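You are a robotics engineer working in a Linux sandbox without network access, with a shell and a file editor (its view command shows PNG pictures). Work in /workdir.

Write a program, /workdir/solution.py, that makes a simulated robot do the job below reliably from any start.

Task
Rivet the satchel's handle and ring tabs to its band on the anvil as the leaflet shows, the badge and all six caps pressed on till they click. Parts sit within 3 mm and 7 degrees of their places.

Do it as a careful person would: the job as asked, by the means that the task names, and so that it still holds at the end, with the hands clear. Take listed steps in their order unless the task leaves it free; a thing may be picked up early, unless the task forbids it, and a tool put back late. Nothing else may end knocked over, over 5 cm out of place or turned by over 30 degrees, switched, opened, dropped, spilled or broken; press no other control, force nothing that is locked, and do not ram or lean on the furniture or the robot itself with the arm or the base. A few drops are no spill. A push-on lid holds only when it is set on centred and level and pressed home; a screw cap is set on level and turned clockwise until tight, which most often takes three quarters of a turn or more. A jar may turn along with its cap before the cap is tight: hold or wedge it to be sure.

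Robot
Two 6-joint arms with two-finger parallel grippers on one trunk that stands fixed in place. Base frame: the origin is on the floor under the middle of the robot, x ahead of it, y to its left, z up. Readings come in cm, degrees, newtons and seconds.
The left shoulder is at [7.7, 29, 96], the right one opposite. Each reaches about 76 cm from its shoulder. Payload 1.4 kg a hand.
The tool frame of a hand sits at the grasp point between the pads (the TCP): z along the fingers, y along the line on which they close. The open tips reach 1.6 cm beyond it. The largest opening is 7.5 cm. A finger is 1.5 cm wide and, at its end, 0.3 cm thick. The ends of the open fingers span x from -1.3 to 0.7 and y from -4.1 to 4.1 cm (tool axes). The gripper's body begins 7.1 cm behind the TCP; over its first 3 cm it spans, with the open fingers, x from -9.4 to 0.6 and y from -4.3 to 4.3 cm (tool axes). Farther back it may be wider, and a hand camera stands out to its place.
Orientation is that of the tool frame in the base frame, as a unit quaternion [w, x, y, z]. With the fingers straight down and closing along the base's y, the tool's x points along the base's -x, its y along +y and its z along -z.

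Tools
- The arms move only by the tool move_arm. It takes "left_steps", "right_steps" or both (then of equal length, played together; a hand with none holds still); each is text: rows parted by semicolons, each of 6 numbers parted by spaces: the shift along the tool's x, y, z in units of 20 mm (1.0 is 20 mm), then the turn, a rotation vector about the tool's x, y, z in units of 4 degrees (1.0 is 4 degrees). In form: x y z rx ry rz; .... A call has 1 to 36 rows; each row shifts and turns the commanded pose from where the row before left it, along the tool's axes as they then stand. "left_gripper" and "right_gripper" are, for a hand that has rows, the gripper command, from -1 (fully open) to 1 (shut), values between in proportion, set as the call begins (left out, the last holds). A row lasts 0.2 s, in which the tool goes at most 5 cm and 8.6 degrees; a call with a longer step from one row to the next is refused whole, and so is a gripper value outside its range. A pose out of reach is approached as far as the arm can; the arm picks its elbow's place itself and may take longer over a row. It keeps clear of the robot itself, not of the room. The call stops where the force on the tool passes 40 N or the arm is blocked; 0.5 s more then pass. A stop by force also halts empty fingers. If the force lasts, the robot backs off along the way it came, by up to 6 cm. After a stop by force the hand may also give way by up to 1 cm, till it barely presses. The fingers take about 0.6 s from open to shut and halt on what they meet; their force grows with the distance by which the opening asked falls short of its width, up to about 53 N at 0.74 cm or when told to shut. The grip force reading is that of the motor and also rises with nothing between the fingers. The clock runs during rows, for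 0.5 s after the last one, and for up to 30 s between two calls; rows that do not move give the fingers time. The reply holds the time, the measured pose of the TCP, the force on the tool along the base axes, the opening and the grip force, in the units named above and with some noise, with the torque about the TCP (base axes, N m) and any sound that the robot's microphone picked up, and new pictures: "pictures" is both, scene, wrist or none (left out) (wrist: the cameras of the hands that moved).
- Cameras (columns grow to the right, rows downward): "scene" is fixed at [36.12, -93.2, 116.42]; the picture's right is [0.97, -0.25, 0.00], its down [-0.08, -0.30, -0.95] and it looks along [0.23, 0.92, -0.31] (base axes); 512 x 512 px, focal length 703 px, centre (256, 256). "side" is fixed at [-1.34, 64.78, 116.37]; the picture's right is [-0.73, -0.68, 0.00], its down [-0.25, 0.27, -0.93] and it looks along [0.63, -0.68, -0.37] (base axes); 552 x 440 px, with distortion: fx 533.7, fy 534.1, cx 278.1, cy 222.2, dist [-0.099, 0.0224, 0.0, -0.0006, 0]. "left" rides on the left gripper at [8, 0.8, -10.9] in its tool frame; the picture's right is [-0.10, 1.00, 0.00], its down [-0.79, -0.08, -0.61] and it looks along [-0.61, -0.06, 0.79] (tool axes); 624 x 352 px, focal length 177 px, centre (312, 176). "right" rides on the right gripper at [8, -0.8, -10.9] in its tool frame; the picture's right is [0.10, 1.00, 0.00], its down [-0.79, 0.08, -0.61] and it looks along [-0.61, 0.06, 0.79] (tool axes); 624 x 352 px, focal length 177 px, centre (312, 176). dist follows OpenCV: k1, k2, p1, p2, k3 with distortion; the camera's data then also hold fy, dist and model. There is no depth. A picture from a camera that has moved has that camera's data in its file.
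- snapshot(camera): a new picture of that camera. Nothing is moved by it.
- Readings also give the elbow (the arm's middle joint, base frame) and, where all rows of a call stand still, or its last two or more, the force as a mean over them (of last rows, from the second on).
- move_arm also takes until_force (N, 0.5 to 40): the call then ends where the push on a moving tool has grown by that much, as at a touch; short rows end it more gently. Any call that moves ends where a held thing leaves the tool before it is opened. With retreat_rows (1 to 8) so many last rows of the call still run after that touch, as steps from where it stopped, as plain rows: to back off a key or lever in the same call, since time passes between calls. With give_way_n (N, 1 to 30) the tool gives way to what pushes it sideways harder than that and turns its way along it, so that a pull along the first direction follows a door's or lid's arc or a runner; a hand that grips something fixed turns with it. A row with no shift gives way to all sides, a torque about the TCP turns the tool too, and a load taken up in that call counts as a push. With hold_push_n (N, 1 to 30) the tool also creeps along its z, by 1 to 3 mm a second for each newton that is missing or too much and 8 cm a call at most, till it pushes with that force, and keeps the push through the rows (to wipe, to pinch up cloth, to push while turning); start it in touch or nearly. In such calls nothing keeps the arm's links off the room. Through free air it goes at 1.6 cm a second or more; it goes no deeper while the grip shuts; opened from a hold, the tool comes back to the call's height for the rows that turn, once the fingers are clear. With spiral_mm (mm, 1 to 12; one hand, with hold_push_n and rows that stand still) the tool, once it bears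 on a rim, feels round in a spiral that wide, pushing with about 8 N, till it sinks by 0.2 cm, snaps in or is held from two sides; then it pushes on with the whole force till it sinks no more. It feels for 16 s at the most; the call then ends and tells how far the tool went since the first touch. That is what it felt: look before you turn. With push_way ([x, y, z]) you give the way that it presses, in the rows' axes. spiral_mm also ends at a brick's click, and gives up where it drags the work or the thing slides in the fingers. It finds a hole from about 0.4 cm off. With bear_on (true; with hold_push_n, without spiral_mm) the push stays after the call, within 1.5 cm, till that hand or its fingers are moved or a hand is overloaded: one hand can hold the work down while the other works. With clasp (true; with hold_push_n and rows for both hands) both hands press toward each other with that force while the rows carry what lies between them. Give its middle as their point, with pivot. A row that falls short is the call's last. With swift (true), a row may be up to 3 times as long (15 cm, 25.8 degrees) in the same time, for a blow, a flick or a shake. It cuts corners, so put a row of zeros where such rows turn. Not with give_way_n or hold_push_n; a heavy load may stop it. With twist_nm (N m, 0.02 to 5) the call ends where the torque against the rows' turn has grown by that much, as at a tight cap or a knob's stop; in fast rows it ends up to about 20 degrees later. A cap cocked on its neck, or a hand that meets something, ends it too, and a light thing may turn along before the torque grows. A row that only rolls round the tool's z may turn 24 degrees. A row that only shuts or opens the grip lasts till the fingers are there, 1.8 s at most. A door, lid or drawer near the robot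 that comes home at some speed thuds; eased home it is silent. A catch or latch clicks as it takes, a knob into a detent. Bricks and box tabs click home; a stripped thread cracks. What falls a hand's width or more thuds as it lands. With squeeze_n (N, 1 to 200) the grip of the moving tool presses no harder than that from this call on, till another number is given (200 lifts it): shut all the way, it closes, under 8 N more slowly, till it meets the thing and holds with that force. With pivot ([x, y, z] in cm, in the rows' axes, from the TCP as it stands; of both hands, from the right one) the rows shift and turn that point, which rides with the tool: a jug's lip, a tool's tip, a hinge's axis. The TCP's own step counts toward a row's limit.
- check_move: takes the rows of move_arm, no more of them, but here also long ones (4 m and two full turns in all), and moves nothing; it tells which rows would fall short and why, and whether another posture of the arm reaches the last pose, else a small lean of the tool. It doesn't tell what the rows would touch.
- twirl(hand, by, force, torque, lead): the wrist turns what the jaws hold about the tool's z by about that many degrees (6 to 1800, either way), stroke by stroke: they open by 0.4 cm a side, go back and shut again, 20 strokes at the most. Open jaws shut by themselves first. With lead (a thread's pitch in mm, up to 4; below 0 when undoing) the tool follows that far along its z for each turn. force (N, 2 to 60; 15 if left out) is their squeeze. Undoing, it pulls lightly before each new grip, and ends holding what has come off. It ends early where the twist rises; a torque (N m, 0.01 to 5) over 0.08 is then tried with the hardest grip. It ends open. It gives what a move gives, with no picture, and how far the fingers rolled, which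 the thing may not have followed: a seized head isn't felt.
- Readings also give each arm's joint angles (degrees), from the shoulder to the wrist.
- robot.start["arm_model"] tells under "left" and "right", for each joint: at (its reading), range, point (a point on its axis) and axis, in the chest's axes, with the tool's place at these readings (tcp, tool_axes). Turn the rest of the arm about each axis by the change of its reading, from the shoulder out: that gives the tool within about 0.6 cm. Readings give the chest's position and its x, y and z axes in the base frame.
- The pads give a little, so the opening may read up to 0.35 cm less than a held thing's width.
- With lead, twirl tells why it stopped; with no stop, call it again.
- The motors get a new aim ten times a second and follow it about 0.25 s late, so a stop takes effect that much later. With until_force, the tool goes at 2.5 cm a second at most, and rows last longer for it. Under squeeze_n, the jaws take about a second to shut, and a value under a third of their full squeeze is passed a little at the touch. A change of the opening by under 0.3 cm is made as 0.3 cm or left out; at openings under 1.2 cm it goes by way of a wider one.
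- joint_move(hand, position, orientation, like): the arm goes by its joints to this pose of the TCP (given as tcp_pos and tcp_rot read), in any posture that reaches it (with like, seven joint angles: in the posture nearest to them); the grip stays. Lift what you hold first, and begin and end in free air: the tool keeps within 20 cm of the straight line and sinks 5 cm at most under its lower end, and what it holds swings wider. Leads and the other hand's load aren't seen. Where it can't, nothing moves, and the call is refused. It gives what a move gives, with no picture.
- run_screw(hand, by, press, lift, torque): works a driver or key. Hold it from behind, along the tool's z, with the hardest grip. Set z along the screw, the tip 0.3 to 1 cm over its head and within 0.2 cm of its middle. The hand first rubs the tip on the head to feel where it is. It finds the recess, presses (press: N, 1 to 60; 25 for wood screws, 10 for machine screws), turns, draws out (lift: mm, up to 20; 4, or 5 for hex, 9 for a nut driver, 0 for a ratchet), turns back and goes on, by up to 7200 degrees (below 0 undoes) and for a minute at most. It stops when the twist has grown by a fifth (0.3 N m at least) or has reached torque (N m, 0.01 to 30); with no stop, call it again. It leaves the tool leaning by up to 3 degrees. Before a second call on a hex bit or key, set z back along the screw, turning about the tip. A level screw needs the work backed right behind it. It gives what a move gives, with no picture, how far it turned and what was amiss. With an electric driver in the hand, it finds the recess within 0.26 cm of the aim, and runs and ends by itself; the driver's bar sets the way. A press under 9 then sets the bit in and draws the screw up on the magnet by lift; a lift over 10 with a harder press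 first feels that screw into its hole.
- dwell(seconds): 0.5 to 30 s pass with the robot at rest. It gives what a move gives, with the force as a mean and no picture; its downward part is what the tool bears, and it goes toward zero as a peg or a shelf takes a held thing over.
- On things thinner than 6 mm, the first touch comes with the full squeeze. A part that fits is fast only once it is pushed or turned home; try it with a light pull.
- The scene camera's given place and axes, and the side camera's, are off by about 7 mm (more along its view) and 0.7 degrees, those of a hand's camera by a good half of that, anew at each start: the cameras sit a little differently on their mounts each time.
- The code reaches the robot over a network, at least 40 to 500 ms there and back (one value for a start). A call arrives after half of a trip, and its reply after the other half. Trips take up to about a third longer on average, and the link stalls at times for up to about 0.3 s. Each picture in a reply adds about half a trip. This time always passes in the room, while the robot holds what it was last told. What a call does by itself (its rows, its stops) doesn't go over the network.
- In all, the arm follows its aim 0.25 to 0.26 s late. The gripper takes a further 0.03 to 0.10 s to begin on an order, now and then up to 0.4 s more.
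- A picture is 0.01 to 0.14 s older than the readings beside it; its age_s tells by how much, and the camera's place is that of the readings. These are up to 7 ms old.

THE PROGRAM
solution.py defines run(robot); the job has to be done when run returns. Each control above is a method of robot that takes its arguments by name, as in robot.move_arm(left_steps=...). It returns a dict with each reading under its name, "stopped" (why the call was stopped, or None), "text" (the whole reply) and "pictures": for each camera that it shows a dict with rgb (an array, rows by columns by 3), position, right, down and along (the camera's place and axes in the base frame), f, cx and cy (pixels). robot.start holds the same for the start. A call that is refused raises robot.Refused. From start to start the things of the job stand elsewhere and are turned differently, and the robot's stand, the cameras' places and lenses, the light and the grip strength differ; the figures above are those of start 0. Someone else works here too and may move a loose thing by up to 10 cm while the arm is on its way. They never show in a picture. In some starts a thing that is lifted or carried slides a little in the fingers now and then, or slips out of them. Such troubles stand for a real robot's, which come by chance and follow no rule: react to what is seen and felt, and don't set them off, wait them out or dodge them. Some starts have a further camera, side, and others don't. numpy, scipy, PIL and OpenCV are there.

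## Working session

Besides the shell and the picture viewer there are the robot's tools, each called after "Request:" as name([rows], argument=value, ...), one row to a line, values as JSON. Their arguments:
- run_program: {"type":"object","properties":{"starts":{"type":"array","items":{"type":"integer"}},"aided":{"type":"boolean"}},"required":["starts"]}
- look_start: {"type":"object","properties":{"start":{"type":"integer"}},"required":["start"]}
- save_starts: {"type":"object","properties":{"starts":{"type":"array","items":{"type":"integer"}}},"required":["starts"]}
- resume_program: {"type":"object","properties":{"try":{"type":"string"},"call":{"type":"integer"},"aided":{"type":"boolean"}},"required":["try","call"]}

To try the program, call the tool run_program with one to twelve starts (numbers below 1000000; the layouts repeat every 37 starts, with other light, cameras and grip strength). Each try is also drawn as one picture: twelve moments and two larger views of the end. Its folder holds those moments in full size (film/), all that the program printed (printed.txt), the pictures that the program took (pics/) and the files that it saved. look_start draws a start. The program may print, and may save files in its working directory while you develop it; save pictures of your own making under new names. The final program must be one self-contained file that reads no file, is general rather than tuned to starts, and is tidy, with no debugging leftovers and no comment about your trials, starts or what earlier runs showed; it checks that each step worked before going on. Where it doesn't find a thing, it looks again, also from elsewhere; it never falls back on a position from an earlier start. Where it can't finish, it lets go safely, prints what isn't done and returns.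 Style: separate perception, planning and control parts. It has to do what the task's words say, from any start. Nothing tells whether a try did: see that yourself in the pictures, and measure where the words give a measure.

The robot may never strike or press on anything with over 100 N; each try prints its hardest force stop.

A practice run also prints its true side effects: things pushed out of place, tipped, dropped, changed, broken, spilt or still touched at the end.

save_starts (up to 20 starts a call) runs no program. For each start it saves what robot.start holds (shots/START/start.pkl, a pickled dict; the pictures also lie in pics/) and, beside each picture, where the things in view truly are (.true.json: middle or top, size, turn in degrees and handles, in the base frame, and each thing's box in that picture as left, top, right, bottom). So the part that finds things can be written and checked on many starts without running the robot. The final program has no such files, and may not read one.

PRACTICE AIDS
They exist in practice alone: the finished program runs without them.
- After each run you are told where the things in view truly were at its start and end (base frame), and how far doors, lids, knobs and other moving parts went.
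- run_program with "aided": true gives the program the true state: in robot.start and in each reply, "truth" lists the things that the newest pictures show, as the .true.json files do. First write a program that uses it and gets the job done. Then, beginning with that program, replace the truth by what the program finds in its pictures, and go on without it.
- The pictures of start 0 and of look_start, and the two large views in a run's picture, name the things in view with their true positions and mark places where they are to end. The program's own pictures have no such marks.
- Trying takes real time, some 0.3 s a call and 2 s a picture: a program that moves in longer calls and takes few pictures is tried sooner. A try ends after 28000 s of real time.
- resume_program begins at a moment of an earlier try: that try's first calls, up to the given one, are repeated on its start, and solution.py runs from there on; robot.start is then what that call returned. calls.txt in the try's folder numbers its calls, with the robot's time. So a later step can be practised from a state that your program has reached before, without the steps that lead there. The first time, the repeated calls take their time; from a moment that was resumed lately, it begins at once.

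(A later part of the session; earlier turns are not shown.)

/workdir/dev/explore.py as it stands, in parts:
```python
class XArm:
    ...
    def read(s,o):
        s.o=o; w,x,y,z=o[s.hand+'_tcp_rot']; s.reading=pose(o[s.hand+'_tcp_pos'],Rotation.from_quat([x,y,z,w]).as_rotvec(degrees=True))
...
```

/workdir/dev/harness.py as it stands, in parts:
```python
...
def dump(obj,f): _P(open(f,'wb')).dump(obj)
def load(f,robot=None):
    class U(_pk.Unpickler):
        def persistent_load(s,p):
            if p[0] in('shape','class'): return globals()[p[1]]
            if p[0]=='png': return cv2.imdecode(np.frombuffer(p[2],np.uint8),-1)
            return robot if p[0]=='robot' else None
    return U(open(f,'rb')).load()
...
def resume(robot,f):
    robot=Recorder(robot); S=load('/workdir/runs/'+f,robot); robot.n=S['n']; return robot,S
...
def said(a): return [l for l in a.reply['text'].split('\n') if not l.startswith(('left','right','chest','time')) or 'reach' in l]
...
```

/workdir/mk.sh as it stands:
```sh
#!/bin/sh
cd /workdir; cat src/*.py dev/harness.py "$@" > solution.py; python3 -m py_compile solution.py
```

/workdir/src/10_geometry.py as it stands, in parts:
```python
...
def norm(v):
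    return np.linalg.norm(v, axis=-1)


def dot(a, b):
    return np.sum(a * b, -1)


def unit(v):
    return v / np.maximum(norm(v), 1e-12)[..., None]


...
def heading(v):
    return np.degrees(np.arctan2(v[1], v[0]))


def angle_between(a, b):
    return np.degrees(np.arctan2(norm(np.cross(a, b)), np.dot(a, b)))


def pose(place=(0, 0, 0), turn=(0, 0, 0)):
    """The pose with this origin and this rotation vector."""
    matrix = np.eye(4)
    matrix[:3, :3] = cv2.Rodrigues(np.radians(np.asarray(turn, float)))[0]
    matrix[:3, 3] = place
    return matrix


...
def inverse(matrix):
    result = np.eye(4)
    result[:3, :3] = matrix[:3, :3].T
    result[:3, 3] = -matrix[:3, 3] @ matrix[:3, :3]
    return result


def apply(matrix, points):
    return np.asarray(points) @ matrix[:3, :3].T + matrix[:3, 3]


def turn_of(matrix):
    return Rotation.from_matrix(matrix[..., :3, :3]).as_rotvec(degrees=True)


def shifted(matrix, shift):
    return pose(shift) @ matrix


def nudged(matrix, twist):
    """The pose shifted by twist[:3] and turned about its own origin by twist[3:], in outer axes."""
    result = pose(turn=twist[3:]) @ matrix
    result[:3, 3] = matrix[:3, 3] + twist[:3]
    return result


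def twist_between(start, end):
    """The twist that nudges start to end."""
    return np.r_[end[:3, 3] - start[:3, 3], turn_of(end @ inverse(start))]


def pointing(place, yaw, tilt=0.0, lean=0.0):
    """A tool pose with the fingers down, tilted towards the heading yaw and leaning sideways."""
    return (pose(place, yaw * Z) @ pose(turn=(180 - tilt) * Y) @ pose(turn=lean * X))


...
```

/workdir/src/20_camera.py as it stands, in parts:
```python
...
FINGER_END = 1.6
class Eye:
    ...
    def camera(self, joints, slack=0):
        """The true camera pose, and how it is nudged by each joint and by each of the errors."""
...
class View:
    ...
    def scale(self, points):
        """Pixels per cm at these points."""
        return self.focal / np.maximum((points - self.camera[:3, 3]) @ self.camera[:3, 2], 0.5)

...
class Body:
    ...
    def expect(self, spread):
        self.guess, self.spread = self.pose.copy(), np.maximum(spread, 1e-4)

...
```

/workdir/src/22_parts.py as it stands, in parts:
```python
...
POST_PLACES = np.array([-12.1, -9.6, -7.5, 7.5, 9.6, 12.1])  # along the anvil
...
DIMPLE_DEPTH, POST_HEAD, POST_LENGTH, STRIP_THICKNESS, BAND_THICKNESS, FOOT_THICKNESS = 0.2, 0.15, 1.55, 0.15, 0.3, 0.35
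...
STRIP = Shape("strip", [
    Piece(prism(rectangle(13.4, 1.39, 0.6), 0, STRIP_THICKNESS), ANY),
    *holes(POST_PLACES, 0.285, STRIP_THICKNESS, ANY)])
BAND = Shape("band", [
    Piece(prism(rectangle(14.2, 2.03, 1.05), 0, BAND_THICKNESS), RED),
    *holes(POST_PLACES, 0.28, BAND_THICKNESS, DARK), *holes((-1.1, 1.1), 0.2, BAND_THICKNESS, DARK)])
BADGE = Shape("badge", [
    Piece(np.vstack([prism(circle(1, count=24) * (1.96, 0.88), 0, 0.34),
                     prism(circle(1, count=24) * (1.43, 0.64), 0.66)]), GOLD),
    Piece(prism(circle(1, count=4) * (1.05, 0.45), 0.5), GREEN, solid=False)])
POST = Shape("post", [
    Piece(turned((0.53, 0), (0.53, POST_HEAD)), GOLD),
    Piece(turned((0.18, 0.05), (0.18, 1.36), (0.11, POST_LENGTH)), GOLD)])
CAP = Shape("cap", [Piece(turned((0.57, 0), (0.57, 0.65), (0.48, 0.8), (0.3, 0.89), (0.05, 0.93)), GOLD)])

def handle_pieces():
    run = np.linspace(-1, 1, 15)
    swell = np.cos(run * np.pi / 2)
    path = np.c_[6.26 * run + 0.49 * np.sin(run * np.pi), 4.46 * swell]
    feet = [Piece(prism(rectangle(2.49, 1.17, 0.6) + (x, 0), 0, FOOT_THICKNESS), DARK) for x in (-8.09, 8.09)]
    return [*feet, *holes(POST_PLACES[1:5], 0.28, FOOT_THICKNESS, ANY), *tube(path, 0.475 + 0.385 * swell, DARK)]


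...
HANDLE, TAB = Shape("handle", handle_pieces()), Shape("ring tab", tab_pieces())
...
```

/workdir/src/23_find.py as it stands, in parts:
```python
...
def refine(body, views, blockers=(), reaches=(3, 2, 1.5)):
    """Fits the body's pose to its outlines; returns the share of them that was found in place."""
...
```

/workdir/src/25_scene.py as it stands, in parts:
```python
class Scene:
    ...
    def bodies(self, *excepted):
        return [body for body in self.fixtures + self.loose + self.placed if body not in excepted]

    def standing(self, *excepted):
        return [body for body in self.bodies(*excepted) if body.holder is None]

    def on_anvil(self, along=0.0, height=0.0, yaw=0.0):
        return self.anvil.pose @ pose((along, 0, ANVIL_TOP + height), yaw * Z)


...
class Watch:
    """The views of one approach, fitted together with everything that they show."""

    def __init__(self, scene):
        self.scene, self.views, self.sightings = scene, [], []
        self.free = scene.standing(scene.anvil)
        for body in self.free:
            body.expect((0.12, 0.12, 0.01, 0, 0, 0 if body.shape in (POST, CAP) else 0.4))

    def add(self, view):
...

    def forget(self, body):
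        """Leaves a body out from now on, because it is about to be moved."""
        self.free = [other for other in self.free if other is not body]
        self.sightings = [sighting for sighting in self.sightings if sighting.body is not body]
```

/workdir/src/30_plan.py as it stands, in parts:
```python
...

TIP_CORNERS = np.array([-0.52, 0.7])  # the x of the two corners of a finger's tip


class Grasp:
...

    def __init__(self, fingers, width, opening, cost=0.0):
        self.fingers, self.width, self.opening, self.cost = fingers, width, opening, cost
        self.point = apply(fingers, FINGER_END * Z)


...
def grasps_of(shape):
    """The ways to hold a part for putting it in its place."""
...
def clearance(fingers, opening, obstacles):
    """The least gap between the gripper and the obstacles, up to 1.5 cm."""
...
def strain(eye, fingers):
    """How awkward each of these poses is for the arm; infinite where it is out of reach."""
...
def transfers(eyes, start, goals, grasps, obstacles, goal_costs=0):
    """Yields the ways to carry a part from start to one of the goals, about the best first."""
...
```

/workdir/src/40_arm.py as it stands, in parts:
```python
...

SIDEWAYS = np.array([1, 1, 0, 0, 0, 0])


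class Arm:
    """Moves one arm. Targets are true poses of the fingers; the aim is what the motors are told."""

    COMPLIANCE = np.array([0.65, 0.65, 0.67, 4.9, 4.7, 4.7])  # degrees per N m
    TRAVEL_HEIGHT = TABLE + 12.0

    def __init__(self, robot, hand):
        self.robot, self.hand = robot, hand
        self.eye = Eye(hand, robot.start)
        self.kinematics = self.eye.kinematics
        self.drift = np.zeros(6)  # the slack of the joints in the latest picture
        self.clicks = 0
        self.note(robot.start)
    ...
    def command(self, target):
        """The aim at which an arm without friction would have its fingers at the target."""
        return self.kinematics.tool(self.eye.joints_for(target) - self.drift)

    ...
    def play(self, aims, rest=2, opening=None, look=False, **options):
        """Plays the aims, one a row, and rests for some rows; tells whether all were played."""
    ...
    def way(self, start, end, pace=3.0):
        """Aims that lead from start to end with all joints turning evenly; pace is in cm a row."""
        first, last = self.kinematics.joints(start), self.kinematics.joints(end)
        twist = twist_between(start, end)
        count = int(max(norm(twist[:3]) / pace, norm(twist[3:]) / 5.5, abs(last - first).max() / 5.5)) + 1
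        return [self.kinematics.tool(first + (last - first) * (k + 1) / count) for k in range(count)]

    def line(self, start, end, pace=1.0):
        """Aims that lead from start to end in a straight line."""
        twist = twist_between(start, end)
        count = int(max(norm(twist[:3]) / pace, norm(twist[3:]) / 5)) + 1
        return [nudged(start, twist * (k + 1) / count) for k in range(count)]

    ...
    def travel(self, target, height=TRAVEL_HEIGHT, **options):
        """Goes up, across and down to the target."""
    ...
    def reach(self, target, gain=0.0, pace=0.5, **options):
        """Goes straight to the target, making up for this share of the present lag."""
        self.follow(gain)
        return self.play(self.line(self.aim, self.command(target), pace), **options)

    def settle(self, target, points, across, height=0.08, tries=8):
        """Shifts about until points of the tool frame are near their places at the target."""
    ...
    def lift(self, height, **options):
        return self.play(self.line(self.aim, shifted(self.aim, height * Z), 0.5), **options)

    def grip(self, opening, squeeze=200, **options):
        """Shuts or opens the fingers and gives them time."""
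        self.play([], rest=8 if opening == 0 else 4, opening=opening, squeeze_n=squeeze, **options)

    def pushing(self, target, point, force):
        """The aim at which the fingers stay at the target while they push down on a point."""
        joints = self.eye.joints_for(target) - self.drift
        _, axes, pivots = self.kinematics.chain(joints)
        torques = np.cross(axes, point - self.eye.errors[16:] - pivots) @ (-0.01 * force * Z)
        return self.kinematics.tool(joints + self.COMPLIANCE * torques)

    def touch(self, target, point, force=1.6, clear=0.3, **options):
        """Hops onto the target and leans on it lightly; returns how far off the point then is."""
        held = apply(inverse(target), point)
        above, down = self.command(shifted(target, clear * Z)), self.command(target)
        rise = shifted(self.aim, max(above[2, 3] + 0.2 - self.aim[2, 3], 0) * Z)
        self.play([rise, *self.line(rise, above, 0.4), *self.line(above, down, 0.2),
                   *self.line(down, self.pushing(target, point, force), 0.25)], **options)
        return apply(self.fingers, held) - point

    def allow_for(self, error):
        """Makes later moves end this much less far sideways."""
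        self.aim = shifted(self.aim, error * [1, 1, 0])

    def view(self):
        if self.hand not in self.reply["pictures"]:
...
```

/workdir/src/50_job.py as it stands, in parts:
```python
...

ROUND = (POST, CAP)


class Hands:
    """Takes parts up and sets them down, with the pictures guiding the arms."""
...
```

```bash
cd /workdir
python3 - <<'E'
import re
s=open('src/40_arm.py').read()
s=s.replace('''    def touch(self, target, point, force=1.6, clear=0.3, **options):
        """Hops onto the target and leans on it lightly; returns how far off the point then is."""
        held = apply(inverse(target), point)
''','''    def touch(self, target, point, force, clear=0.3, **options):
        """Hops onto the target and leans lightly on a point there."""
''').replace('''        return apply(self.fingers, held) - point

    def allow_for(self, error):
        """Makes later moves end this much less far sideways."""
        self.aim = shifted(self.aim, error * [1, 1, 0])
''','''
    def allow_for(self, error):
        """Makes later moves end less far by this twist, as far as it is level."""
        self.aim = nudged(self.aim, error * [1, 1, 0, 0, 0, 1])
''').replace('''SIDEWAYS = np.array([1, 1, 0, 0, 0, 0])


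''','''
''').replace("=====\n\n\n\nclass Arm","=====\n\n\nclass Arm")
open('src/40_arm.py','w').write(s)
s=open('src/30_plan.py').read()
s+='''

def view_poses(eye, place, obstacles, apart_from=()):
    """Yields poses from which a camera sees a place closely, and from other sides than the given views."""
    poses = np.array([pointing(place + (4.6 - 0.02 * tilt) * Z, yaw, tilt) @ pose(-beyond * np.array(
        [np.cos(np.radians(tilt)), 0, -np.sin(np.radians(tilt))]))
        for yaw in range(0, 360, 15) for tilt in range(0, 41, 10) for beyond in (1.5, 3.5, 6)])
    cameras = poses @ inverse(eye.grip)
    sights = place - cameras[:, :3, 3]
    costs = strain(eye, poses) + (norm(sights) / 9) ** 2 + 4 * unit(sights)[:, 2] ** 2
    costs[dot(unit(sights), cameras[:, :3, 2]) < 0.82] = np.inf
    for view in apart_from:
        costs += 8 * np.maximum(unit(sights * [1, 1, 0]) @ unit((place - view.camera[:3, 3]) * [1, 1, 0]), 0) ** 2
    for k in np.argsort(costs):
        if np.isfinite(costs[k]) and clearance(poses[k], LOOKING, obstacles) > 1.2:
            yield costs[k], poses[k]
'''
s=s.replace('''TIP_CORNERS = np.array([-0.52, 0.7])  # the x of the two corners of a finger's tip
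''','''TIP_CORNERS = np.array([-0.52, 0.7])  # the x of the two corners of a finger's tip
LOOKING = 5.0  # the opening of a hand that only looks
''')
open('src/30_plan.py','w').write(s)
E
mv src/50_job.py dev/old_job.py
cat > src/50_hands.py <<'E'


class Trouble(Exception):
    """A step did not work, but may when it is tried again."""


class Hands:
    """Takes parts up and sets them down, with the pictures guiding the arms."""

    def __init__(self, robot, scene):
        self.scene = scene
        self.arms = {hand: Arm(robot, hand) for hand in ("right", "left")}
        self.arm = self.watch = self.held = self.transfer = None

    def use(self, eye):
        """Makes this eye's arm the working one, and takes the other out of its way."""
        if self.arm is not None and self.arm.eye is not eye:
            side = -self.arm.kinematics.sign
            self.arm.travel(pointing((24, 42 * side, 98), 20 * side))
        self.arm = self.arms[eye.hand]
        return self.arm

    def see(self):
        view = self.watch.add(self.arm.view())
        self.arm.drift = view.slack.copy()
        VV.append(view)  #D
        return view

    def visit(self, target, unsure=(), **options):
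        """Goes to the target and has a first look from there."""
        self.arm.travel(target, look=True, **options)
        self.watch = Watch(self.scene, unsure)
        return self.see()

    def look_round(self, place, count, unsure=(), views=()):
        """Adds near views of a place from different sides until there are so many."""
        views = list(views)
        while len(views) < count:
            options = [(cost + 3 * (arm is not self.arm), arm, target) for arm in self.arms.values()
                       for cost, target in itertools.islice(view_poses(arm.eye, place, self.scene.standing(), views), 1)]
            if not options:
                break
            _, arm, target = min(options, key=lambda option: option[0])
            self.use(arm.eye).travel(target, self.scene.height_near(place) + 4, opening=LOOKING, look=True)
            if not views:
                self.watch = Watch(self.scene, unsure)
            views.append(self.see())
        return views

    def pick(self, body, transfer):
        arm, grasp = self.use(transfer.eye), transfer.grasp
        turn = 0 if body.shape in ROUND else 4

        def above(height):
            return shifted(body.pose @ grasp.fingers, height * Z)

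        p0 = body.pose.copy()  #D
        views = [self.visit(above(3), [body], opening=grasp.opening)]
        body.expect((1, 1, 0.02, 0, 0, turn))
        q = refine(body, views, self.scene.bodies(), (6, 4, 3, 2, 1.5))
        arm.reach(above(2), 1)
        arm.reach(above(1.2), 0.6, look=True)
        views.append(self.see())
        q2 = refine(body, views, self.scene.bodies(), (2, 1.5))
        arm.reach(above(0.5), 0.5)
        arm.reach(above(0), 0.4)
        arm.settle(above(0), [FINGER_END * Z], 0.12)
        print(' at grasp q %.2f %.2f' % (q, q2), twist_between(p0, body.pose), 'err', twist_between(above(0), arm.fingers))  #D
        arm.grip(0, grasp.squeeze, look=True)
        view = self.see()
        held = inverse(view.fingers) @ body.pose
        body.pose, body.holder = shifted(held, -apply(held, grasp.point_in_part)[1] * Y), arm.eye
        self.held, self.transfer = body, transfer
        print(' shut w', arm.opening, 'vs plan', twist_between(inverse(grasp.fingers), body.pose), said(arm))  #D
        self.check_hold(view)
        arm.lift(2.5)

    def check_hold(self, view):
        body = self.held
        p0 = body.pose.copy()  #D
        body.expect((0.1, 0.03, 0.06, 1, 2, 0) if body.shape in ROUND else (0.1, 0.03, 0.08, 0.5, 0.7, 0.5))
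        q = refine(body, [view], self.scene.bodies(), (3, 2, 1.5))
        print('  in hand q %.2f' % q, twist_between(p0, body.pose), 'w', self.arm.opening)  #D

    def carrying(self, goal):
        """The pose of the fingers that brings the held part to the goal."""
        body, transfer = self.held, self.transfer
        fingers = goal @ inverse(body.pose)
        if body.shape in ROUND:
            spin = turn_of(transfer.goal @ transfer.grasp.fingers @ inverse(fingers)) @ goal[:3, 2]
            fingers = goal @ pose(turn=spin * Z) @ inverse(body.pose)
        return fingers

    def come_down(self, goal, height):
        """Brings the held part down to this height over goal() in short steps, learning the arm's lag."""
        for step, extra in enumerate((1.0, 0.6, 0.3, 0.0)):
            self.arm.reach(self.carrying(shifted(goal(), (height + extra) * Z)), max(1 / (step + 1), 0.4), look=step == 2)
            if step == 2:
                self.check_hold(self.see())

    def touch(self, goal, points=(0 * Z,), force=2.2, **options):
        """Sets the held part down lightly at the goal; returns how far off its points then are."""
        target = self.carrying(goal)
        self.arm.touch(target, goal[:3, 3], force, **options)
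        errors = apply(self.arm.fingers @ self.held.pose, points) - apply(target @ self.held.pose, points)
        self.arm.allow_for(0.35 * twist_between(target, self.arm.fingers))
        print('   touch', errors.ravel(), self.arm.force, said(self.arm))  #D
        return errors

    def trust_level(self, level):
        """Slides the held part along the camera's line of sight until its origin is on this level."""
        fingers, body = self.arm.fingers, self.held
        place = apply(fingers, body.place)
        ray = place - (fingers @ inverse(self.arm.eye.grip))[:3, 3]
        shift = ray * np.clip(level - place[2], -0.3, 0.3) / min(ray[2], -0.35 * norm(ray))
        print('   ray shift', shift)  #D
        body.pose = shifted(body.pose, (*shift[:2], level - place[2]) @ fingers[:3, :3])

    def feel_for(self, entry, depth, beside, points=(0 * Z,)):
        """Dabs round entry() until the held part sinks by this depth. If that is little, a dab
        beside the entry tells first how high the part stands when it has missed."""
        for first in range(0, 32, 8):
            self.come_down(lambda: shifted(entry(), beside), 0.4)
            if norm(beside):
                self.touch(shifted(entry(), beside), look=True)
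                self.check_hold(self.see())
                self.trust_level(entry()[2, 3])
            for attempt in range(first, first + 8):
                turn = 2.4 * attempt
                offset = 0.035 * np.sqrt(attempt) * np.array([np.cos(turn), np.sin(turn), 0])
                if self.touch(shifted(entry(), offset), points)[:, 2].max() < -depth:
                    return
        raise Trouble("it does not go in")

    def let_go(self):
        arm, body = self.arm, self.held
        body.pose, body.holder, self.held = arm.fingers @ body.pose, None, None
        arm.reach(shifted(arm.fingers, 0.1 * Z), opening=self.transfer.grasp.width + 0.9, rest=3)
        arm.lift(3)
E
python3 - <<'E'
s=open('src/25_scene.py').read()
s=s.replace('''    def __init__(self, scene):
        self.scene, self.views, self.sightings = scene, [], []
        self.free = scene.standing(scene.anvil)''','''    def __init__(self, scene, unsure=()):
        self.scene, self.views, self.sightings = scene, [], []
        self.free = scene.standing(scene.anvil, *unsure)''')
s=s[:s.index('\n    def forget')]
s=s.replace('''    def on_anvil(''','''    def height_near(self, place, reach=18):
        """The top of the highest thing round a place."""
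        return max(apply(body.pose, body.shape.corners)[:, 2].max() for body in [self.anvil] + self.standing()
                   if body is self.anvil or norm(body.place - place) < reach + body.shape.radius)

    def on_anvil(''')
open('src/25_scene.py','w').write(s)
s=open('src/22_parts.py').read()
s=s.replace('''

def handle_pieces''','''ROUND = (POST, CAP)


def handle_pieces''')
open('src/22_parts.py','w').write(s)
s=open('src/30_plan.py').read()
s=s.replace('''    def __init__(self, fingers, width, opening, cost=0.0):
        self.fingers, self.width, self.opening, self.cost = fingers, width, opening, cost
        self.point = apply(fingers, FINGER_END * Z)''','''    def __init__(self, fingers, width, opening, cost=0.0, squeeze=30):
        self.fingers, self.width, self.opening, self.cost, self.squeeze = fingers, width, opening, cost, squeeze
        self.point_in_part = apply(fingers, FINGER_END * Z)''')
open('src/30_plan.py','w').write(s)
E
cat > dev/xlib.py <<'E'
print=dprint
VV=[]
def TR(a,name,near):
    L=[t for t in a.reply.get('truth',[]) if name in t['name']]
    if not L: return None
    t=min(L,key=lambda t:norm(np.array(t['centre'])-near)); return t['centre'],t.get('yaw'),t.get('tilt')
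def save(robot,H,f='state.pkl'): w,H.watch=H.watch,None; dump(dict(H=H,n=robot.n),f); H.watch=w; print('saved',f,'call',robot.n)
def cont(robot,f):
    robot,S=resume(robot,f); return robot,S['H']
def plan(H,b,goals,grasps=None):
    t=next(transfers([a.eye for a in H.arms.values()],b.pose,goals,grasps or grasps_of(b.shape),H.scene.standing(b)),None)
    if t is None: print('NO PLAN',b.shape.name,b.place); return
    G=b.pose@t.grasp.fingers; print('PLAN',b.shape.name,b.place,t.eye.hand,'cost %.1f tilt %.0f az %.0f ->%.0f'%(t.cost,angle_between(G[:3,2],-Z),heading(G[:3,1])-90,heading((t.goal@t.grasp.fingers)[:3,1])-90),t.grasp.point_in_part); return t
def posts_truth(a): return [(t['centre'],t['tilt']) for t in a.reply.get('truth',[]) if 'post' in t['name']]
def along(sc,b): return apply(inverse(sc.anvil.pose),b.place)[0]
def fix_posts(H):
    sc=H.scene; P=sorted([b for b in sc.placed if b.shape is POST],key=lambda b:along(sc,b))
    for grp in ((5,4,3),(0,1,2)):
        for k in range(4):
            vs=H.look_round(sc.on_anvil(POST_PLACES[grp[1]],.5)[:3,3],3,[P[i] for i in grp]); bad=[]
            for i in grp:
                b=P[i]; goal=sc.on_anvil(POST_PLACES[i],-DIMPLE_DEPTH); b.pose=goal.copy(); b.expect((.3,.3,.1,15,15,0)); q=refine(b,vs,sc.bodies(),(5,4,3,2,1.5,1.5))
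                e=twist_between(goal,b.pose); print(' POST',i,'q %.2f'%q,e,TR(H.arm,'post',b.place),[round(v.scale(b.place)) for v in vs])
                if norm(e[3:5])>7: bad.append(i)
                else: b.pose=pose(b.place*[1,1,0]+goal[2,3]*Z); b.expect((.3,.3,0,0,0,0)); refine(b,vs,sc.bodies(),(2,1.5))
            if not bad: break
            for i in bad:
                b=P[i]; t=plan(H,b,[sc.on_anvil(POST_PLACES[i],-DIMPLE_DEPTH,y) for y in range(0,360,15)])
                H.pick(b,t); H.visit(H.carrying(shifted(t.goal,2.5*Z)))
                H.feel_for(lambda:shifted(t.goal,DIMPLE_DEPTH*Z),.11,-.45*np.sign(POST_PLACES[i])*sc.anvil.pose[:3,0]); H.let_go()
def over_posts(sc,goal,idx):
    P=sorted([b for b in sc.placed if b.shape is POST],key=lambda b:along(sc,b))
    off=np.array([P[i].place-sc.on_anvil(POST_PLACES[i])[:3,3] for i in idx])*[1,1,0]; u=POST_PLACES[list(idx)]
    yaw=np.degrees(u@(off@sc.anvil.pose[:3,1])/(u@u)) if len(idx)>1 else 0
    return nudged(goal,np.r_[off.mean(0),0,0,yaw])
def thread(H,shape,u,h,yaws,idx,drop,b=None):
    sc=H.scene; b=b or [b for b in sc.loose if b.shape is shape][0]
    t=plan(H,b,[sc.on_anvil(u,h,y) for y in yaws]); H.pick(b,t)
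    side=sc.anvil.pose[:3,1]*np.sign(sc.anvil.pose[0,1])*(2.5 if shape in(STRIP,BAND) else 0)
    H.check_hold(H.visit(H.carrying(shifted(t.goal,3*Z+side))))
    pts=np.outer([POST_PLACES[idx[0]]-u,POST_PLACES[idx[-1]]-u],X)
    H.feel_for(lambda:shifted(over_posts(sc,t.goal,idx),(1.35-h)*Z),.25,0*Z,pts)
    H.arm.reach(H.carrying(shifted(over_posts(sc,t.goal,idx),drop*Z)),look=True); print(' before release',twist_between(t.goal,H.arm.fingers@b.pose),H.arm.force,TR(H.arm,shape.name,t.goal[:3,3]),posts_truth(H.arm))
    H.let_go(); sc.loose.remove(b); sc.placed.append(b); b.pose=over_posts(sc,t.goal,idx); verify(H,b,t.goal)
def verify(H,b,goal):
    sc=H.scene; vs=H.look_round(goal[:3,3],2,[b]); b.expect((.3,.3,.3,3,3,3)); q=refine(b,vs,sc.bodies(),(5,4,3,2,1.5))
    print(' RESULT',b.shape.name,'q %.2f'%q,twist_between(goal,b.pose),TR(H.arm,b.shape.name,b.place),posts_truth(H.arm),'call',H.arm.robot.n)
E
cat > dev/x4.py <<'E'
def run(robot):
    robot,H=cont(robot,'023_start4/state.pkl'); sc=H.scene; H.held=None
    try:
        fix_posts(H); save(robot,H,'posts.pkl')
        thread(H,STRIP,0,0,(0,180),range(6),.6); save(robot,H,'strip.pkl')
        thread(H,BAND,0,.15,(0,180),range(6),.4); save(robot,H,'band.pkl')
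    finally: dump(VV,'views.pkl'); save(robot,H)
E
./mk.sh dev/xlib.py dev/x4.py
cat > tmp/v.py <<'E'
exec(open('/workdir/dev/off.py').read())
H=load('runs/023_start4/state.pkl')['H']; sc=H.scene; p=sc.on_anvil(9.6,.5)[:3,3]
for a in H.arms.values():
    t=time.time(); c,F=next(view_poses(a.eye,p,sc.standing())); print(c,F[:3,3]-p,(F@inverse(a.eye.grip))[:3,3]-p,angle_between(F[:3,2],-Z),time.time()-t)
E
python3 tmp/v.py
```

```text
3.154463773792769 [3.03 1.75 3.8 ] [-8.45 -4.31  7.07] 40.000000000000014 0.027420997619628906
2.9291317954415312 [2.47 2.47 3.8 ] [-5.51 -6.57  6.59] 40.000000000000014 0.016130685806274414
```

Request:
resume_program(try="023_start4", call=152, aided=true)

```text
start 4: the program ran to its end; ended at 860 s after 166 calls; force stops 0; side effects: none; picture: runs/026_start4/film.png
truly, at the start (base frame, cm): stiffening strip middle [47.9, 24.6, 76.1], turned -12.0 degrees; leather band middle [46.5, 18.0, 76.2], turned -12.0 degrees; rivet post middle [32.1, -9.2, 74.8], turned 42.0 degrees; rivet post middle [53.7, -29.2, 74.8], turned 164.0 degrees; rivet post middle [58.3, -28.6, 74.8], turned 136.0 degrees; rivet post middle [43.7, -26.7, 76.0], turned 90.0 degrees; rivet post middle [28.6, -22.9, 74.8], turned -14.0 degrees; rivet post middle [50.6, -26.6, 74.8], turned 11.0 degrees; leather handle middle [60.0, -12.8, 76.7], turned 90.0 degrees; ring tab middle [30.5, -31.5, 75.5], turned 86.0 degrees; ring tab middle [36.1, 8.5, 75.5], turned -14.0 degrees; rivet cap middle [40.2, -21.5, 74.5], turned -1.0 degrees; rivet cap middle [54.4, -13.8, 74.5], turned -117.0 degrees; rivet cap middle [34.0, -14.3, 74.5], turned 100.0 degrees; rivet cap middle [52.9, -23.0, 74.5], turned -72.0 degrees; rivet cap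 middle [37.5, -17.2, 74.5], turned 142.0 degrees
truly, at the end (base frame, cm): stiffening strip middle [47.4, -6.0, 76.7], turned -90.0 degrees; leather band middle [47.5, -6.2, 76.9], turned -90.0 degrees; rivet post middle [47.5, 6.0, 77.2], turned -34.0 degrees; rivet post middle [47.4, -13.6, 77.2], turned 34.0 degrees; rivet post middle [47.4, -15.7, 77.2], turned 168.0 degrees; rivet post middle [47.4, 1.4, 77.2], turned -146.0 degrees; rivet post middle [47.4, -18.2, 77.2], turned 56.0 degrees; rivet post middle [47.4, 3.5, 77.2], turned 14.0 degrees; leather handle middle [60.0, -12.8, 76.7], turned 90.0 degrees; ring tab middle [30.5, -31.5, 75.5], turned 86.0 degrees; ring tab middle [36.1, 8.5, 75.5], turned -14.0 degrees; rivet cap middle [40.2, -21.5, 74.5], turned -1.0 degrees; rivet cap middle [54.4, -13.8, 74.5], turned -117.0 degrees; rivet cap middle [34.0, -14.3, 74.5], turned 100.0 degrees; rivet cap middle [52.9, -23.0, 74.5], turned -72.0 degrees; rivet cap middle [37.5, -17.2, 74.5], turned 142.0 degrees
```

```bash
cd /workdir && grep -v "in hand" runs/026_start4/dev.txt | cut -c1-230
```

```text
 POST 5 q 0.91 [  0.03  -0.21   0.04 -13.93  -1.24  -0.01] ([47.5, 6.0, 77.3], 67.0, 15) [15, 16, 13]
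 POST 4 q 0.83 [  0.2   -0.     0.03  -0.96 -13.59  -0.  ] ([47.5, 3.5, 77.3], 42.0, 13) [17, 15, 15]
 POST 3 q 0.94 [  0.02  -0.14   0.02 -13.37  -0.23   0.  ] ([47.5, 1.5, 77.3], 150.0, 13) [21, 14, 19]
PLAN post [47.4   5.85 76.44] left cost 0.3 tilt 5 az 76 ->-15 [ 0.33 -0.09  0.8 ]
 at grasp q 0.95 0.88 [ 0.03  0.02 -0.    0.    0.   -0.  ] err [-0.08  0.07 -0.09  0.17  0.19 -0.2 ]
 shut w 0.3 vs plan [ 0.04  0.   -0.1  -0.02  0.01  0.01] []
   touch [-0.15  0.08 -0.06] [-0.86  0.75  2.35] []
   ray shift [-0.02  0.01  0.02]
   touch [-0.07 -0.08 -0.02] [-0.39  0.09  2.68] []
   touch [-0.16  0.03 -0.04] [-0.06  0.37  3.51] []
   touch [ 0.02 -0.09 -0.01] [-0.53 -0.2   3.42] []
   touch [-0.05  0.02 -0.01] [-0.11 -0.15  2.88] []
   touch [-0.13  0.11 -0.02] [-0.93  0.48  2.44] []
   touch [-0.09  0.01 -0.02] [-1.45  0.74  2.09] []
   touch [-0.02 -0.01 -0.04] [ 0.45 -0.39  4.11] []
   touch [-0.04  0.08 -0.03] [-0.12  1.    2.76] []
   touch [-0.09  0.04 -0.09] [ 0.87 -0.7   1.89] []
   ray shift [-0.03  0.01  0.03]
   touch [-0.01 -0.08  0.04] [ 1.99 -0.62  2.4 ] []
   touch [-0.06  0.01  0.02] [ 0.46 -0.3   2.61] []
   touch [-0.03  0.11 -0.2 ] [ 0.64 -0.45  1.67] []
PLAN post [47.51  3.6  76.43] left cost 0.7 tilt 29 az 0 ->-30 [-0.   -0.34  0.8 ]
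 at grasp q 0.79 0.86 [-0.01 -0.01 -0.    0.   -0.    0.  ] err [ 0.1   0.05  0.06  0.14 -0.09  0.19]
 shut w 0.33 vs plan [-0.06 -0.   -0.04  0.05 -0.03 -0.  ] []
   touch [-0.02 -0.07 -0.07] [0.08 0.33 3.67] []
   ray shift [ 0.01 -0.01 -0.02]
   touch [-0.18 -0.18 -0.  ] [-0.76  0.45  2.93] []
   touch [-0.05 -0.19 -0.03] [ 0.14 -0.53  4.09] []
   touch [-0.12 -0.07 -0.02] [-0.19  0.03  2.64] []
   touch [-0.1  -0.03 -0.02] [-1.09  0.57  2.17] []
   touch [ 0.    0.01 -0.02] [-0.73  0.61  2.8 ] []
   touch [-0.    0.1  -0.01] [-1.2   0.75  2.43] []
   touch [ 0.05 -0.02 -0.02] [ 1.37 -0.71  4.1 ] []
   touch [ 0.09  0.12 -0.03] [ 1.42 -1.23  3.61] []
   touch [-0.28  0.12 -0.06] [-1.13  0.58  2.49] []
   ray shift [-0.02  0.02  0.03]
   touch [-0.14 -0.1  -0.01] [ 0.38 -0.17  2.34] []
   touch [-0.2   0.01 -0.02] [-0.4   0.41  2.89] []
   touch [-0.01 -0.02 -0.03] [-0.41  0.17  2.38] []
   touch [-0.09  0.05 -0.05] [ 0.29 -0.41  3.29] []
   touch [ 0.17  0.02 -0.02] [-0.3   0.16  3.04] []
   touch [-0.05  0.05 -0.04] [ 1.34 -1.01  3.29] []
   touch [ 0.13  0.02 -0.23] [-0.71  0.72  1.32] []
PLAN post [47.41  1.36 76.42] left cost 1.0 tilt 33 az -90 ->-30 [-0.33  0.    0.86]
 at grasp q 0.94 0.94 [ 0.    0.08 -0.   -0.   -0.    0.  ] err [-0.02 -0.   -0.06 -0.11  0.11 -0.1 ]
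 shut w 0.3 vs plan [-0.07  0.   -0.08 -0.1   0.06 -0.02] []
   touch [-0.01 -0.03 -0.06] [-0.63  0.74  2.44] []
   ray shift [-0.06  0.04  0.06]
   touch [-0.11 -0.24  0.03] [-1.21  0.29  3.13] []
   touch [-0.34  0.06 -0.03] [-1.09  0.63  3.94] []
   touch [ 0.01  0.06 -0.02] [0.1  0.15 3.82] []
   touch [ 0.14 -0.06  0.  ] [-0.62  0.3   2.33] []
   touch [ 0.11  0.11 -0.19] [ 0.92 -0.69  3.09] []
 POST 5 q 0.69 [-0.05  0.08  0.03  0.36 -1.76 -0.  ] ([47.4, 6.0, 77.2], -25.0, 0) [15, 20, 26]
 POST 4 q 0.81 [-0.01  0.06  0.02  2.23 -3.78  0.  ] ([47.4, 3.5, 77.2], 12.0, 0) [16, 16, 20]
 POST 3 q 0.86 [ 0.02  0.03  0.02  0.92 -0.05  0.  ] ([47.5, 1.4, 77.2], -152.0, 0) [18, 14, 17]
 POST 0 q 0.87 [-0.02  0.16  0.05 14.13  1.32  0.  ] ([47.5, -18.1, 77.3], -119.0, 14) [17, 23, 15]
 POST 1 q 0.76 [-0.04 -0.06  0.03 -0.47 -2.25  0.  ] ([47.4, -15.6, 77.2], 166.0, 0) [18, 18, 18]
 POST 2 q 0.75 [-0.07 -0.08  0.04 -0.73 -0.89  0.  ] ([47.4, -13.6, 77.2], 29.0, 0) [19, 15, 22]
PLAN post [ 47.43 -17.98  76.45] right cost 0.2 tilt 2 az -90 ->-270 [-0.34  0.    0.8 ]
 at grasp q 0.95 0.85 [-0.05 -0.04 -0.   -0.   -0.   -0.  ] err [-0.03 -0.05  0.08  0.23 -0.38  0.1 ]
 shut w 0.3 vs plan [ 0.1  -0.    0.    0.25 -0.07 -0.05] []
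   touch [-0.21 -0.03 -0.09] [0.7  0.15 3.45] []
   ray shift [ 0.01 -0.06  0.06]
   touch [-0.12  0.09 -0.03] [-0.29 -0.04  2.  ] []
   touch [-0.03 -0.05 -0.22] [0.84 0.48 2.36] []
 POST 0 q 0.86 [-0.06 -0.09  0.05  0.92  0.92 -0.  ] ([47.4, -18.1, 77.2], 62.0, 0) [17, 23, 15]
 POST 1 q 0.80 [-0.05 -0.08  0.05 -2.08 -2.25  0.  ] ([47.4, -15.6, 77.2], 166.0, 0) [18, 18, 18]
 POST 2 q 0.76 [-0.05 -0.06  0.06 -0.06 -1.53 -0.  ] ([47.4, -13.6, 77.2], 29.0, 0) [19, 15, 23]
saved posts.pkl call 277
PLAN strip [47.35 24.34 75.94] left cost 1.7 tilt 30 az -13 ->-90 [-1.7  0.  -0.1]
 at grasp q 0.95 0.96 [0.26 0.34 0.03 0.   0.   1.23] err [-0.08 -0.07  0.02 -0.05 -0.08  0.04]
 shut w 2.73 vs plan [-0.25 -0.   -0.01  0.04 -0.26  0.12] []
   touch [-0.01 -0.06 -0.05 -0.   -0.06  0.06] [-0.03  0.05  0.68] []
   touch [-0.16  0.31 -0.44 -0.12  0.32 -0.76] [-0.03  0.4  -0.82] []
 before release [ 0.2  -0.13  0.77 -0.19 -0.32  0.01] [-0.52  0.49 -0.68] ([47.6, -6.3, 77.4], -90.0, 1) [([47.5, 5.9, 77.3], 13), ([47.5, -13.7, 77.3], 12), ([47.5, -15.8, 77.3], 12), ([47.5, 1.3, 77.3], 13), ([47.5, -18.3, 77.3]
 RESULT strip q 0.87 [-0.   -0.01 -0.01 -0.03  0.08 -0.02] ([47.6, -6.0, 76.7], -90.0, 0) [([47.5, 6.1, 77.2], 0), ([47.5, -13.6, 77.2], 0), ([47.5, -15.6, 77.2], 0), ([47.5, 1.5, 77.2], 0), ([47.5, -18.1, 77.2], 0), ([47.5, 3.6, 
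saved strip.pkl call 298
PLAN band [46.23 18.28 75.97] left cost 1.1 tilt 30 az -12 ->-90 [-1.7  0.  -0.1]
 at grasp q 0.92 0.93 [-0.   -0.11  0.03  0.    0.    0.13] err [-0.04  0.04 -0.05  0.29 -0.09  0.11]
 shut w 3.9 vs plan [-0.23  0.   -0.05 -0.05 -0.11 -0.04] []
   touch [-0.08  0.25 -0.48  0.03  0.26 -0.75] [-0.4   0.48 -0.09] []
 before release [-0.    0.11  0.55  0.46 -0.29 -0.2 ] [-0.85  0.88 -0.24] ([47.4, -6.0, 77.5], -90.0, 1) [([47.4, 6.1, 77.2], 0), ([47.4, 1.5, 77.2], 0), ([47.4, 3.6, 77.2], 0)]
 RESULT band q 1.00 [-0.06 -0.11 -0.01 -0.01 -0.02 -0.3 ] ([47.5, -6.2, 76.9], -90.0, 0) [([47.5, 6.0, 77.2], 0), ([47.4, -13.6, 77.2], 0), ([47.4, -15.7, 77.2], 0), ([47.4, 1.4, 77.2], 0), ([47.4, -18.2, 77.2], 0), ([47.4, 3.5, 7
saved band.pkl call 318
saved state.pkl call 318
```

```bash
cd /workdir && python3 - <<'E'
s=open('src/40_arm.py').read()
s=s.replace('''        """Hops onto the target and leans lightly on a point there."""
        above, down = self.command(shifted(target, clear * Z)), self.command(target)
''','''        """Hops onto the target and leans lightly on a point there."""
        above, down = self.command(shifted(target, clear * Z)), self.command(target)
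''')
s=s.replace('''    def allow_for(''','''    def press(self, target, point, force):
        return self.play(self.line(self.aim, self.pushing(target, point, force), 0.5))

    def allow_for(''')
open('src/40_arm.py','w').write(s)
s=open('src/50_hands.py').read()
s=s.replace('''    def touch(self, goal, points=(0 * Z,), force=2.2, **options):
        """Sets the held part down lightly at the goal; returns how far off its points then are."""
        target = self.carrying(goal)
        self.arm.touch(target, goal[:3, 3], force, **options)
        errors = apply(self.arm.fingers @ self.held.pose, points) - apply(target @ self.held.pose, points)
        self.arm.allow_for(0.35 * twist_between(target, self.arm.fingers))''','''    def touch(self, goal, points=(0 * Z,), sink=0.0, **options):
        """Sets the held part down lightly at the goal, or as much lower as it may sink; returns how
        far its points then are from the goal."""
        target = self.carrying(goal)
        self.arm.touch(shifted(target, -sink * Z), goal[:3, 3], max(2.2 - 4.5 * sink, 0), 0.3 + sink, **options)
        errors = apply(self.arm.fingers @ self.held.pose, points) - apply(target @ self.held.pose, points)
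        self.arm.allow_for(0.25 * twist_between(target, self.arm.fingers))''')
s=s.replace("if self.touch(shifted(entry(), offset), points)[:, 2].max() < -depth:","if self.touch(shifted(entry(), offset), points, 1.8 * depth)[:, 2].max() < -depth:")
open('src/50_hands.py','w').write(s)
E
cat >> dev/xlib.py <<'E'
def press_test(H,b,goal,name):
    a=H.arm; T=a.fingers; p=apply(T,b.place); c0=a.clicks
    for f in (4,7,10,14,18,22,26,30,34):
        a.press(T,p,f); print('   press',f,(a.fingers@b.pose)[:3,3]-goal[:3,3],turn_of(a.fingers@inverse(T)),a.force,said(a))
        if a.clicks>c0: break
    a.press(T,p,0); a.play([],rest=1,look=True); print('   relaxed',(a.fingers@b.pose)[:3,3]-goal[:3,3],a.force,TR(a,name,goal[:3,3])); H.check_hold(H.see())
def badge(H):
    sc=H.scene; b=[b for b in sc.loose if b.shape is BADGE][0]; band=[b for b in sc.placed if b.shape is BAND][0]
    t=plan(H,b,[sc.on_anvil(0,.45,y) for y in (0,180)]); H.pick(b,t); H.check_hold(H.visit(H.carrying(shifted(t.goal,3*Z))))
    flip=pose((0,0,.3),(180*(band.pose[:3,0]@t.goal[:3,0]<0))*Z); goal=lambda:band.pose@flip
    H.come_down(lambda:shifted(goal(),.3*Z),.4)
    for off in (.4*X,0*X,0*X,0*X,0*X,0*X,0*X): H.touch(shifted(goal(),.3*Z+off),np.outer([-1.1,1.1],X))
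    press_test(H,b,goal(),'badge'); H.let_go(); sc.loose.remove(b); sc.placed.append(b); verify(H,b,goal())
def cap(H,i,n=8):
    sc=H.scene; g=sc.on_anvil(POST_PLACES[i],.8); b=min([b for b in sc.loose if b.shape is CAP],key=lambda b:norm(b.place-g[:3,3]))
    t=plan(H,b,[sc.on_anvil(POST_PLACES[i],.8,y) for y in range(0,360,15)]); H.pick(b,t); H.check_hold(H.visit(H.carrying(shifted(t.goal,3*Z))))
    goal=lambda:over_posts(sc,t.goal,[i]); side=.4*X
    H.come_down(lambda:shifted(goal(),.55*Z+side),.4); H.touch(shifted(goal(),.55*Z+side),look=True); H.check_hold(H.see()); H.trust_level(goal()[2,3]+.55)
    for k in range(n):
        e=H.touch(shifted(goal(),.55*Z),sink=.15)
        if k>3 and e[0,2]<-.1: break
    press_test(H,b,goal(),'cap'); H.let_go(); sc.loose.remove(b); sc.placed.append(b); verify(H,b,goal())
E
cat > dev/x4.py <<'E'
def run(robot):
    robot,H=cont(robot,'026_start4/state.pkl'); sc=H.scene; H.held=None
    try:
        for sh in (STRIP,BAND): print(TR(type('a',(),dict(reply=robot.start)),sh.name,sc.anvil.place))
        b=[b for b in sc.placed if b.shape is BAND][0]; verify(H,b,b.pose.copy())
        if TR(H.arm,'band',b.place)[0][2]>77: return
        for i in (5,0):
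            u=POST_PLACES[i]; b=min([b for b in sc.loose if b.shape is TAB],key=lambda b:abs(b.place[1]-sc.on_anvil(u)[1,3]))
            thread(H,TAB,u,.45,(0 if u>0 else 180,),[i],.1,b)
        badge(H)
        thread(H,HANDLE,0,.45,(0,180),range(1,5),.15); save(robot,H,'handle.pkl')
        cap(H,0); cap(H,1)
    finally: dump(VV,'views.pkl'); save(robot,H)
E
./mk.sh dev/xlib.py dev/x4.py
```

```text
(no output)
```

Request:
resume_program(try="026_start4", call=318, aided=true)

```text
start 4: the program crashed; ended at 1230 s after 147 calls; force stops 0; side effects: none; picture: runs/027_start4/film.png
truly, at the start (base frame, cm): stiffening strip middle [47.9, 24.6, 76.1], turned -12.0 degrees; leather band middle [46.5, 18.0, 76.2], turned -12.0 degrees; rivet post middle [32.1, -9.2, 74.8], turned 42.0 degrees; rivet post middle [53.7, -29.2, 74.8], turned 164.0 degrees; rivet post middle [58.3, -28.6, 74.8], turned 136.0 degrees; rivet post middle [43.7, -26.7, 76.0], turned 90.0 degrees; rivet post middle [28.6, -22.9, 74.8], turned -14.0 degrees; rivet post middle [50.6, -26.6, 74.8], turned 11.0 degrees; leather handle middle [60.0, -12.8, 76.7], turned 90.0 degrees; ring tab middle [30.5, -31.5, 75.5], turned 86.0 degrees; ring tab middle [36.1, 8.5, 75.5], turned -14.0 degrees; rivet cap middle [40.2, -21.5, 74.5], turned -1.0 degrees; rivet cap middle [54.4, -13.8, 74.5], turned -117.0 degrees; rivet cap middle [34.0, -14.3, 74.5], turned 100.0 degrees; rivet cap middle [52.9, -23.0, 74.5], turned -72.0 degrees; rivet cap middle [37.5, -17.2, 74.5], turned 142.0 degrees
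truly, at the end (base frame, cm): stiffening strip middle [52.4, -6.6, 74.1], turned -89.0 degrees; leather band middle [47.5, -6.0, 76.8], turned -90.0 degrees; rivet post middle [47.6, 6.1, 77.2], turned -21.0 degrees; rivet post middle [47.6, 1.5, 77.2], turned -146.0 degrees; rivet post middle [39.8, 4.3, 74.4], turned -116.0 degrees; leather handle middle [47.3, -5.8, 80.2], turned 88.0 degrees; ring tab middle [47.4, -18.6, 78.4], turned -91.0 degrees; ring tab middle [47.6, 6.6, 78.4], turned 90.0 degrees; rivet cap middle [40.2, -21.5, 74.5], turned -1.0 degrees; rivet cap middle [55.8, -13.9, 74.5], turned -111.0 degrees; rivet cap middle [34.0, -14.3, 74.5], turned 100.0 degrees; rivet cap middle [47.4, -18.2, 78.1], turned 110.0 degrees; rivet cap middle [37.5, -17.2, 74.5], turned 142.0 degrees; rivet cap middle [37.0, -2.7, 74.5], turned 33.0 degrees; oval badge middle [47.8, -6.2, 77.4], turned -91.0 degrees; badge rest middle [39.9, -10.8, 74.7], turned -83.0 degrees
Traceback (most recent call last):
  File "solution.py", line 1534, in run
    cap(H,0); cap(H,1)
              ~~~^^^^^
  File "solution.py", line 1516, in cap
    t=plan(H,b,[sc.on_anvil(POST_PLACES[i],.8,y) for y in range(0,360,15)]); H.pick(b,t); H.check_hold(H.visit(H.carrying(shifted(t.goal,3*Z))))
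                                                                             ~~~~~~^^^^^
  File "solution.py", line 1314, in pick
    arm, grasp = self.use(transfer.eye), transfer.grasp
                          ^^^^^^^^^^^^
AttributeError: 'NoneType' object has no attribute 'eye'
```

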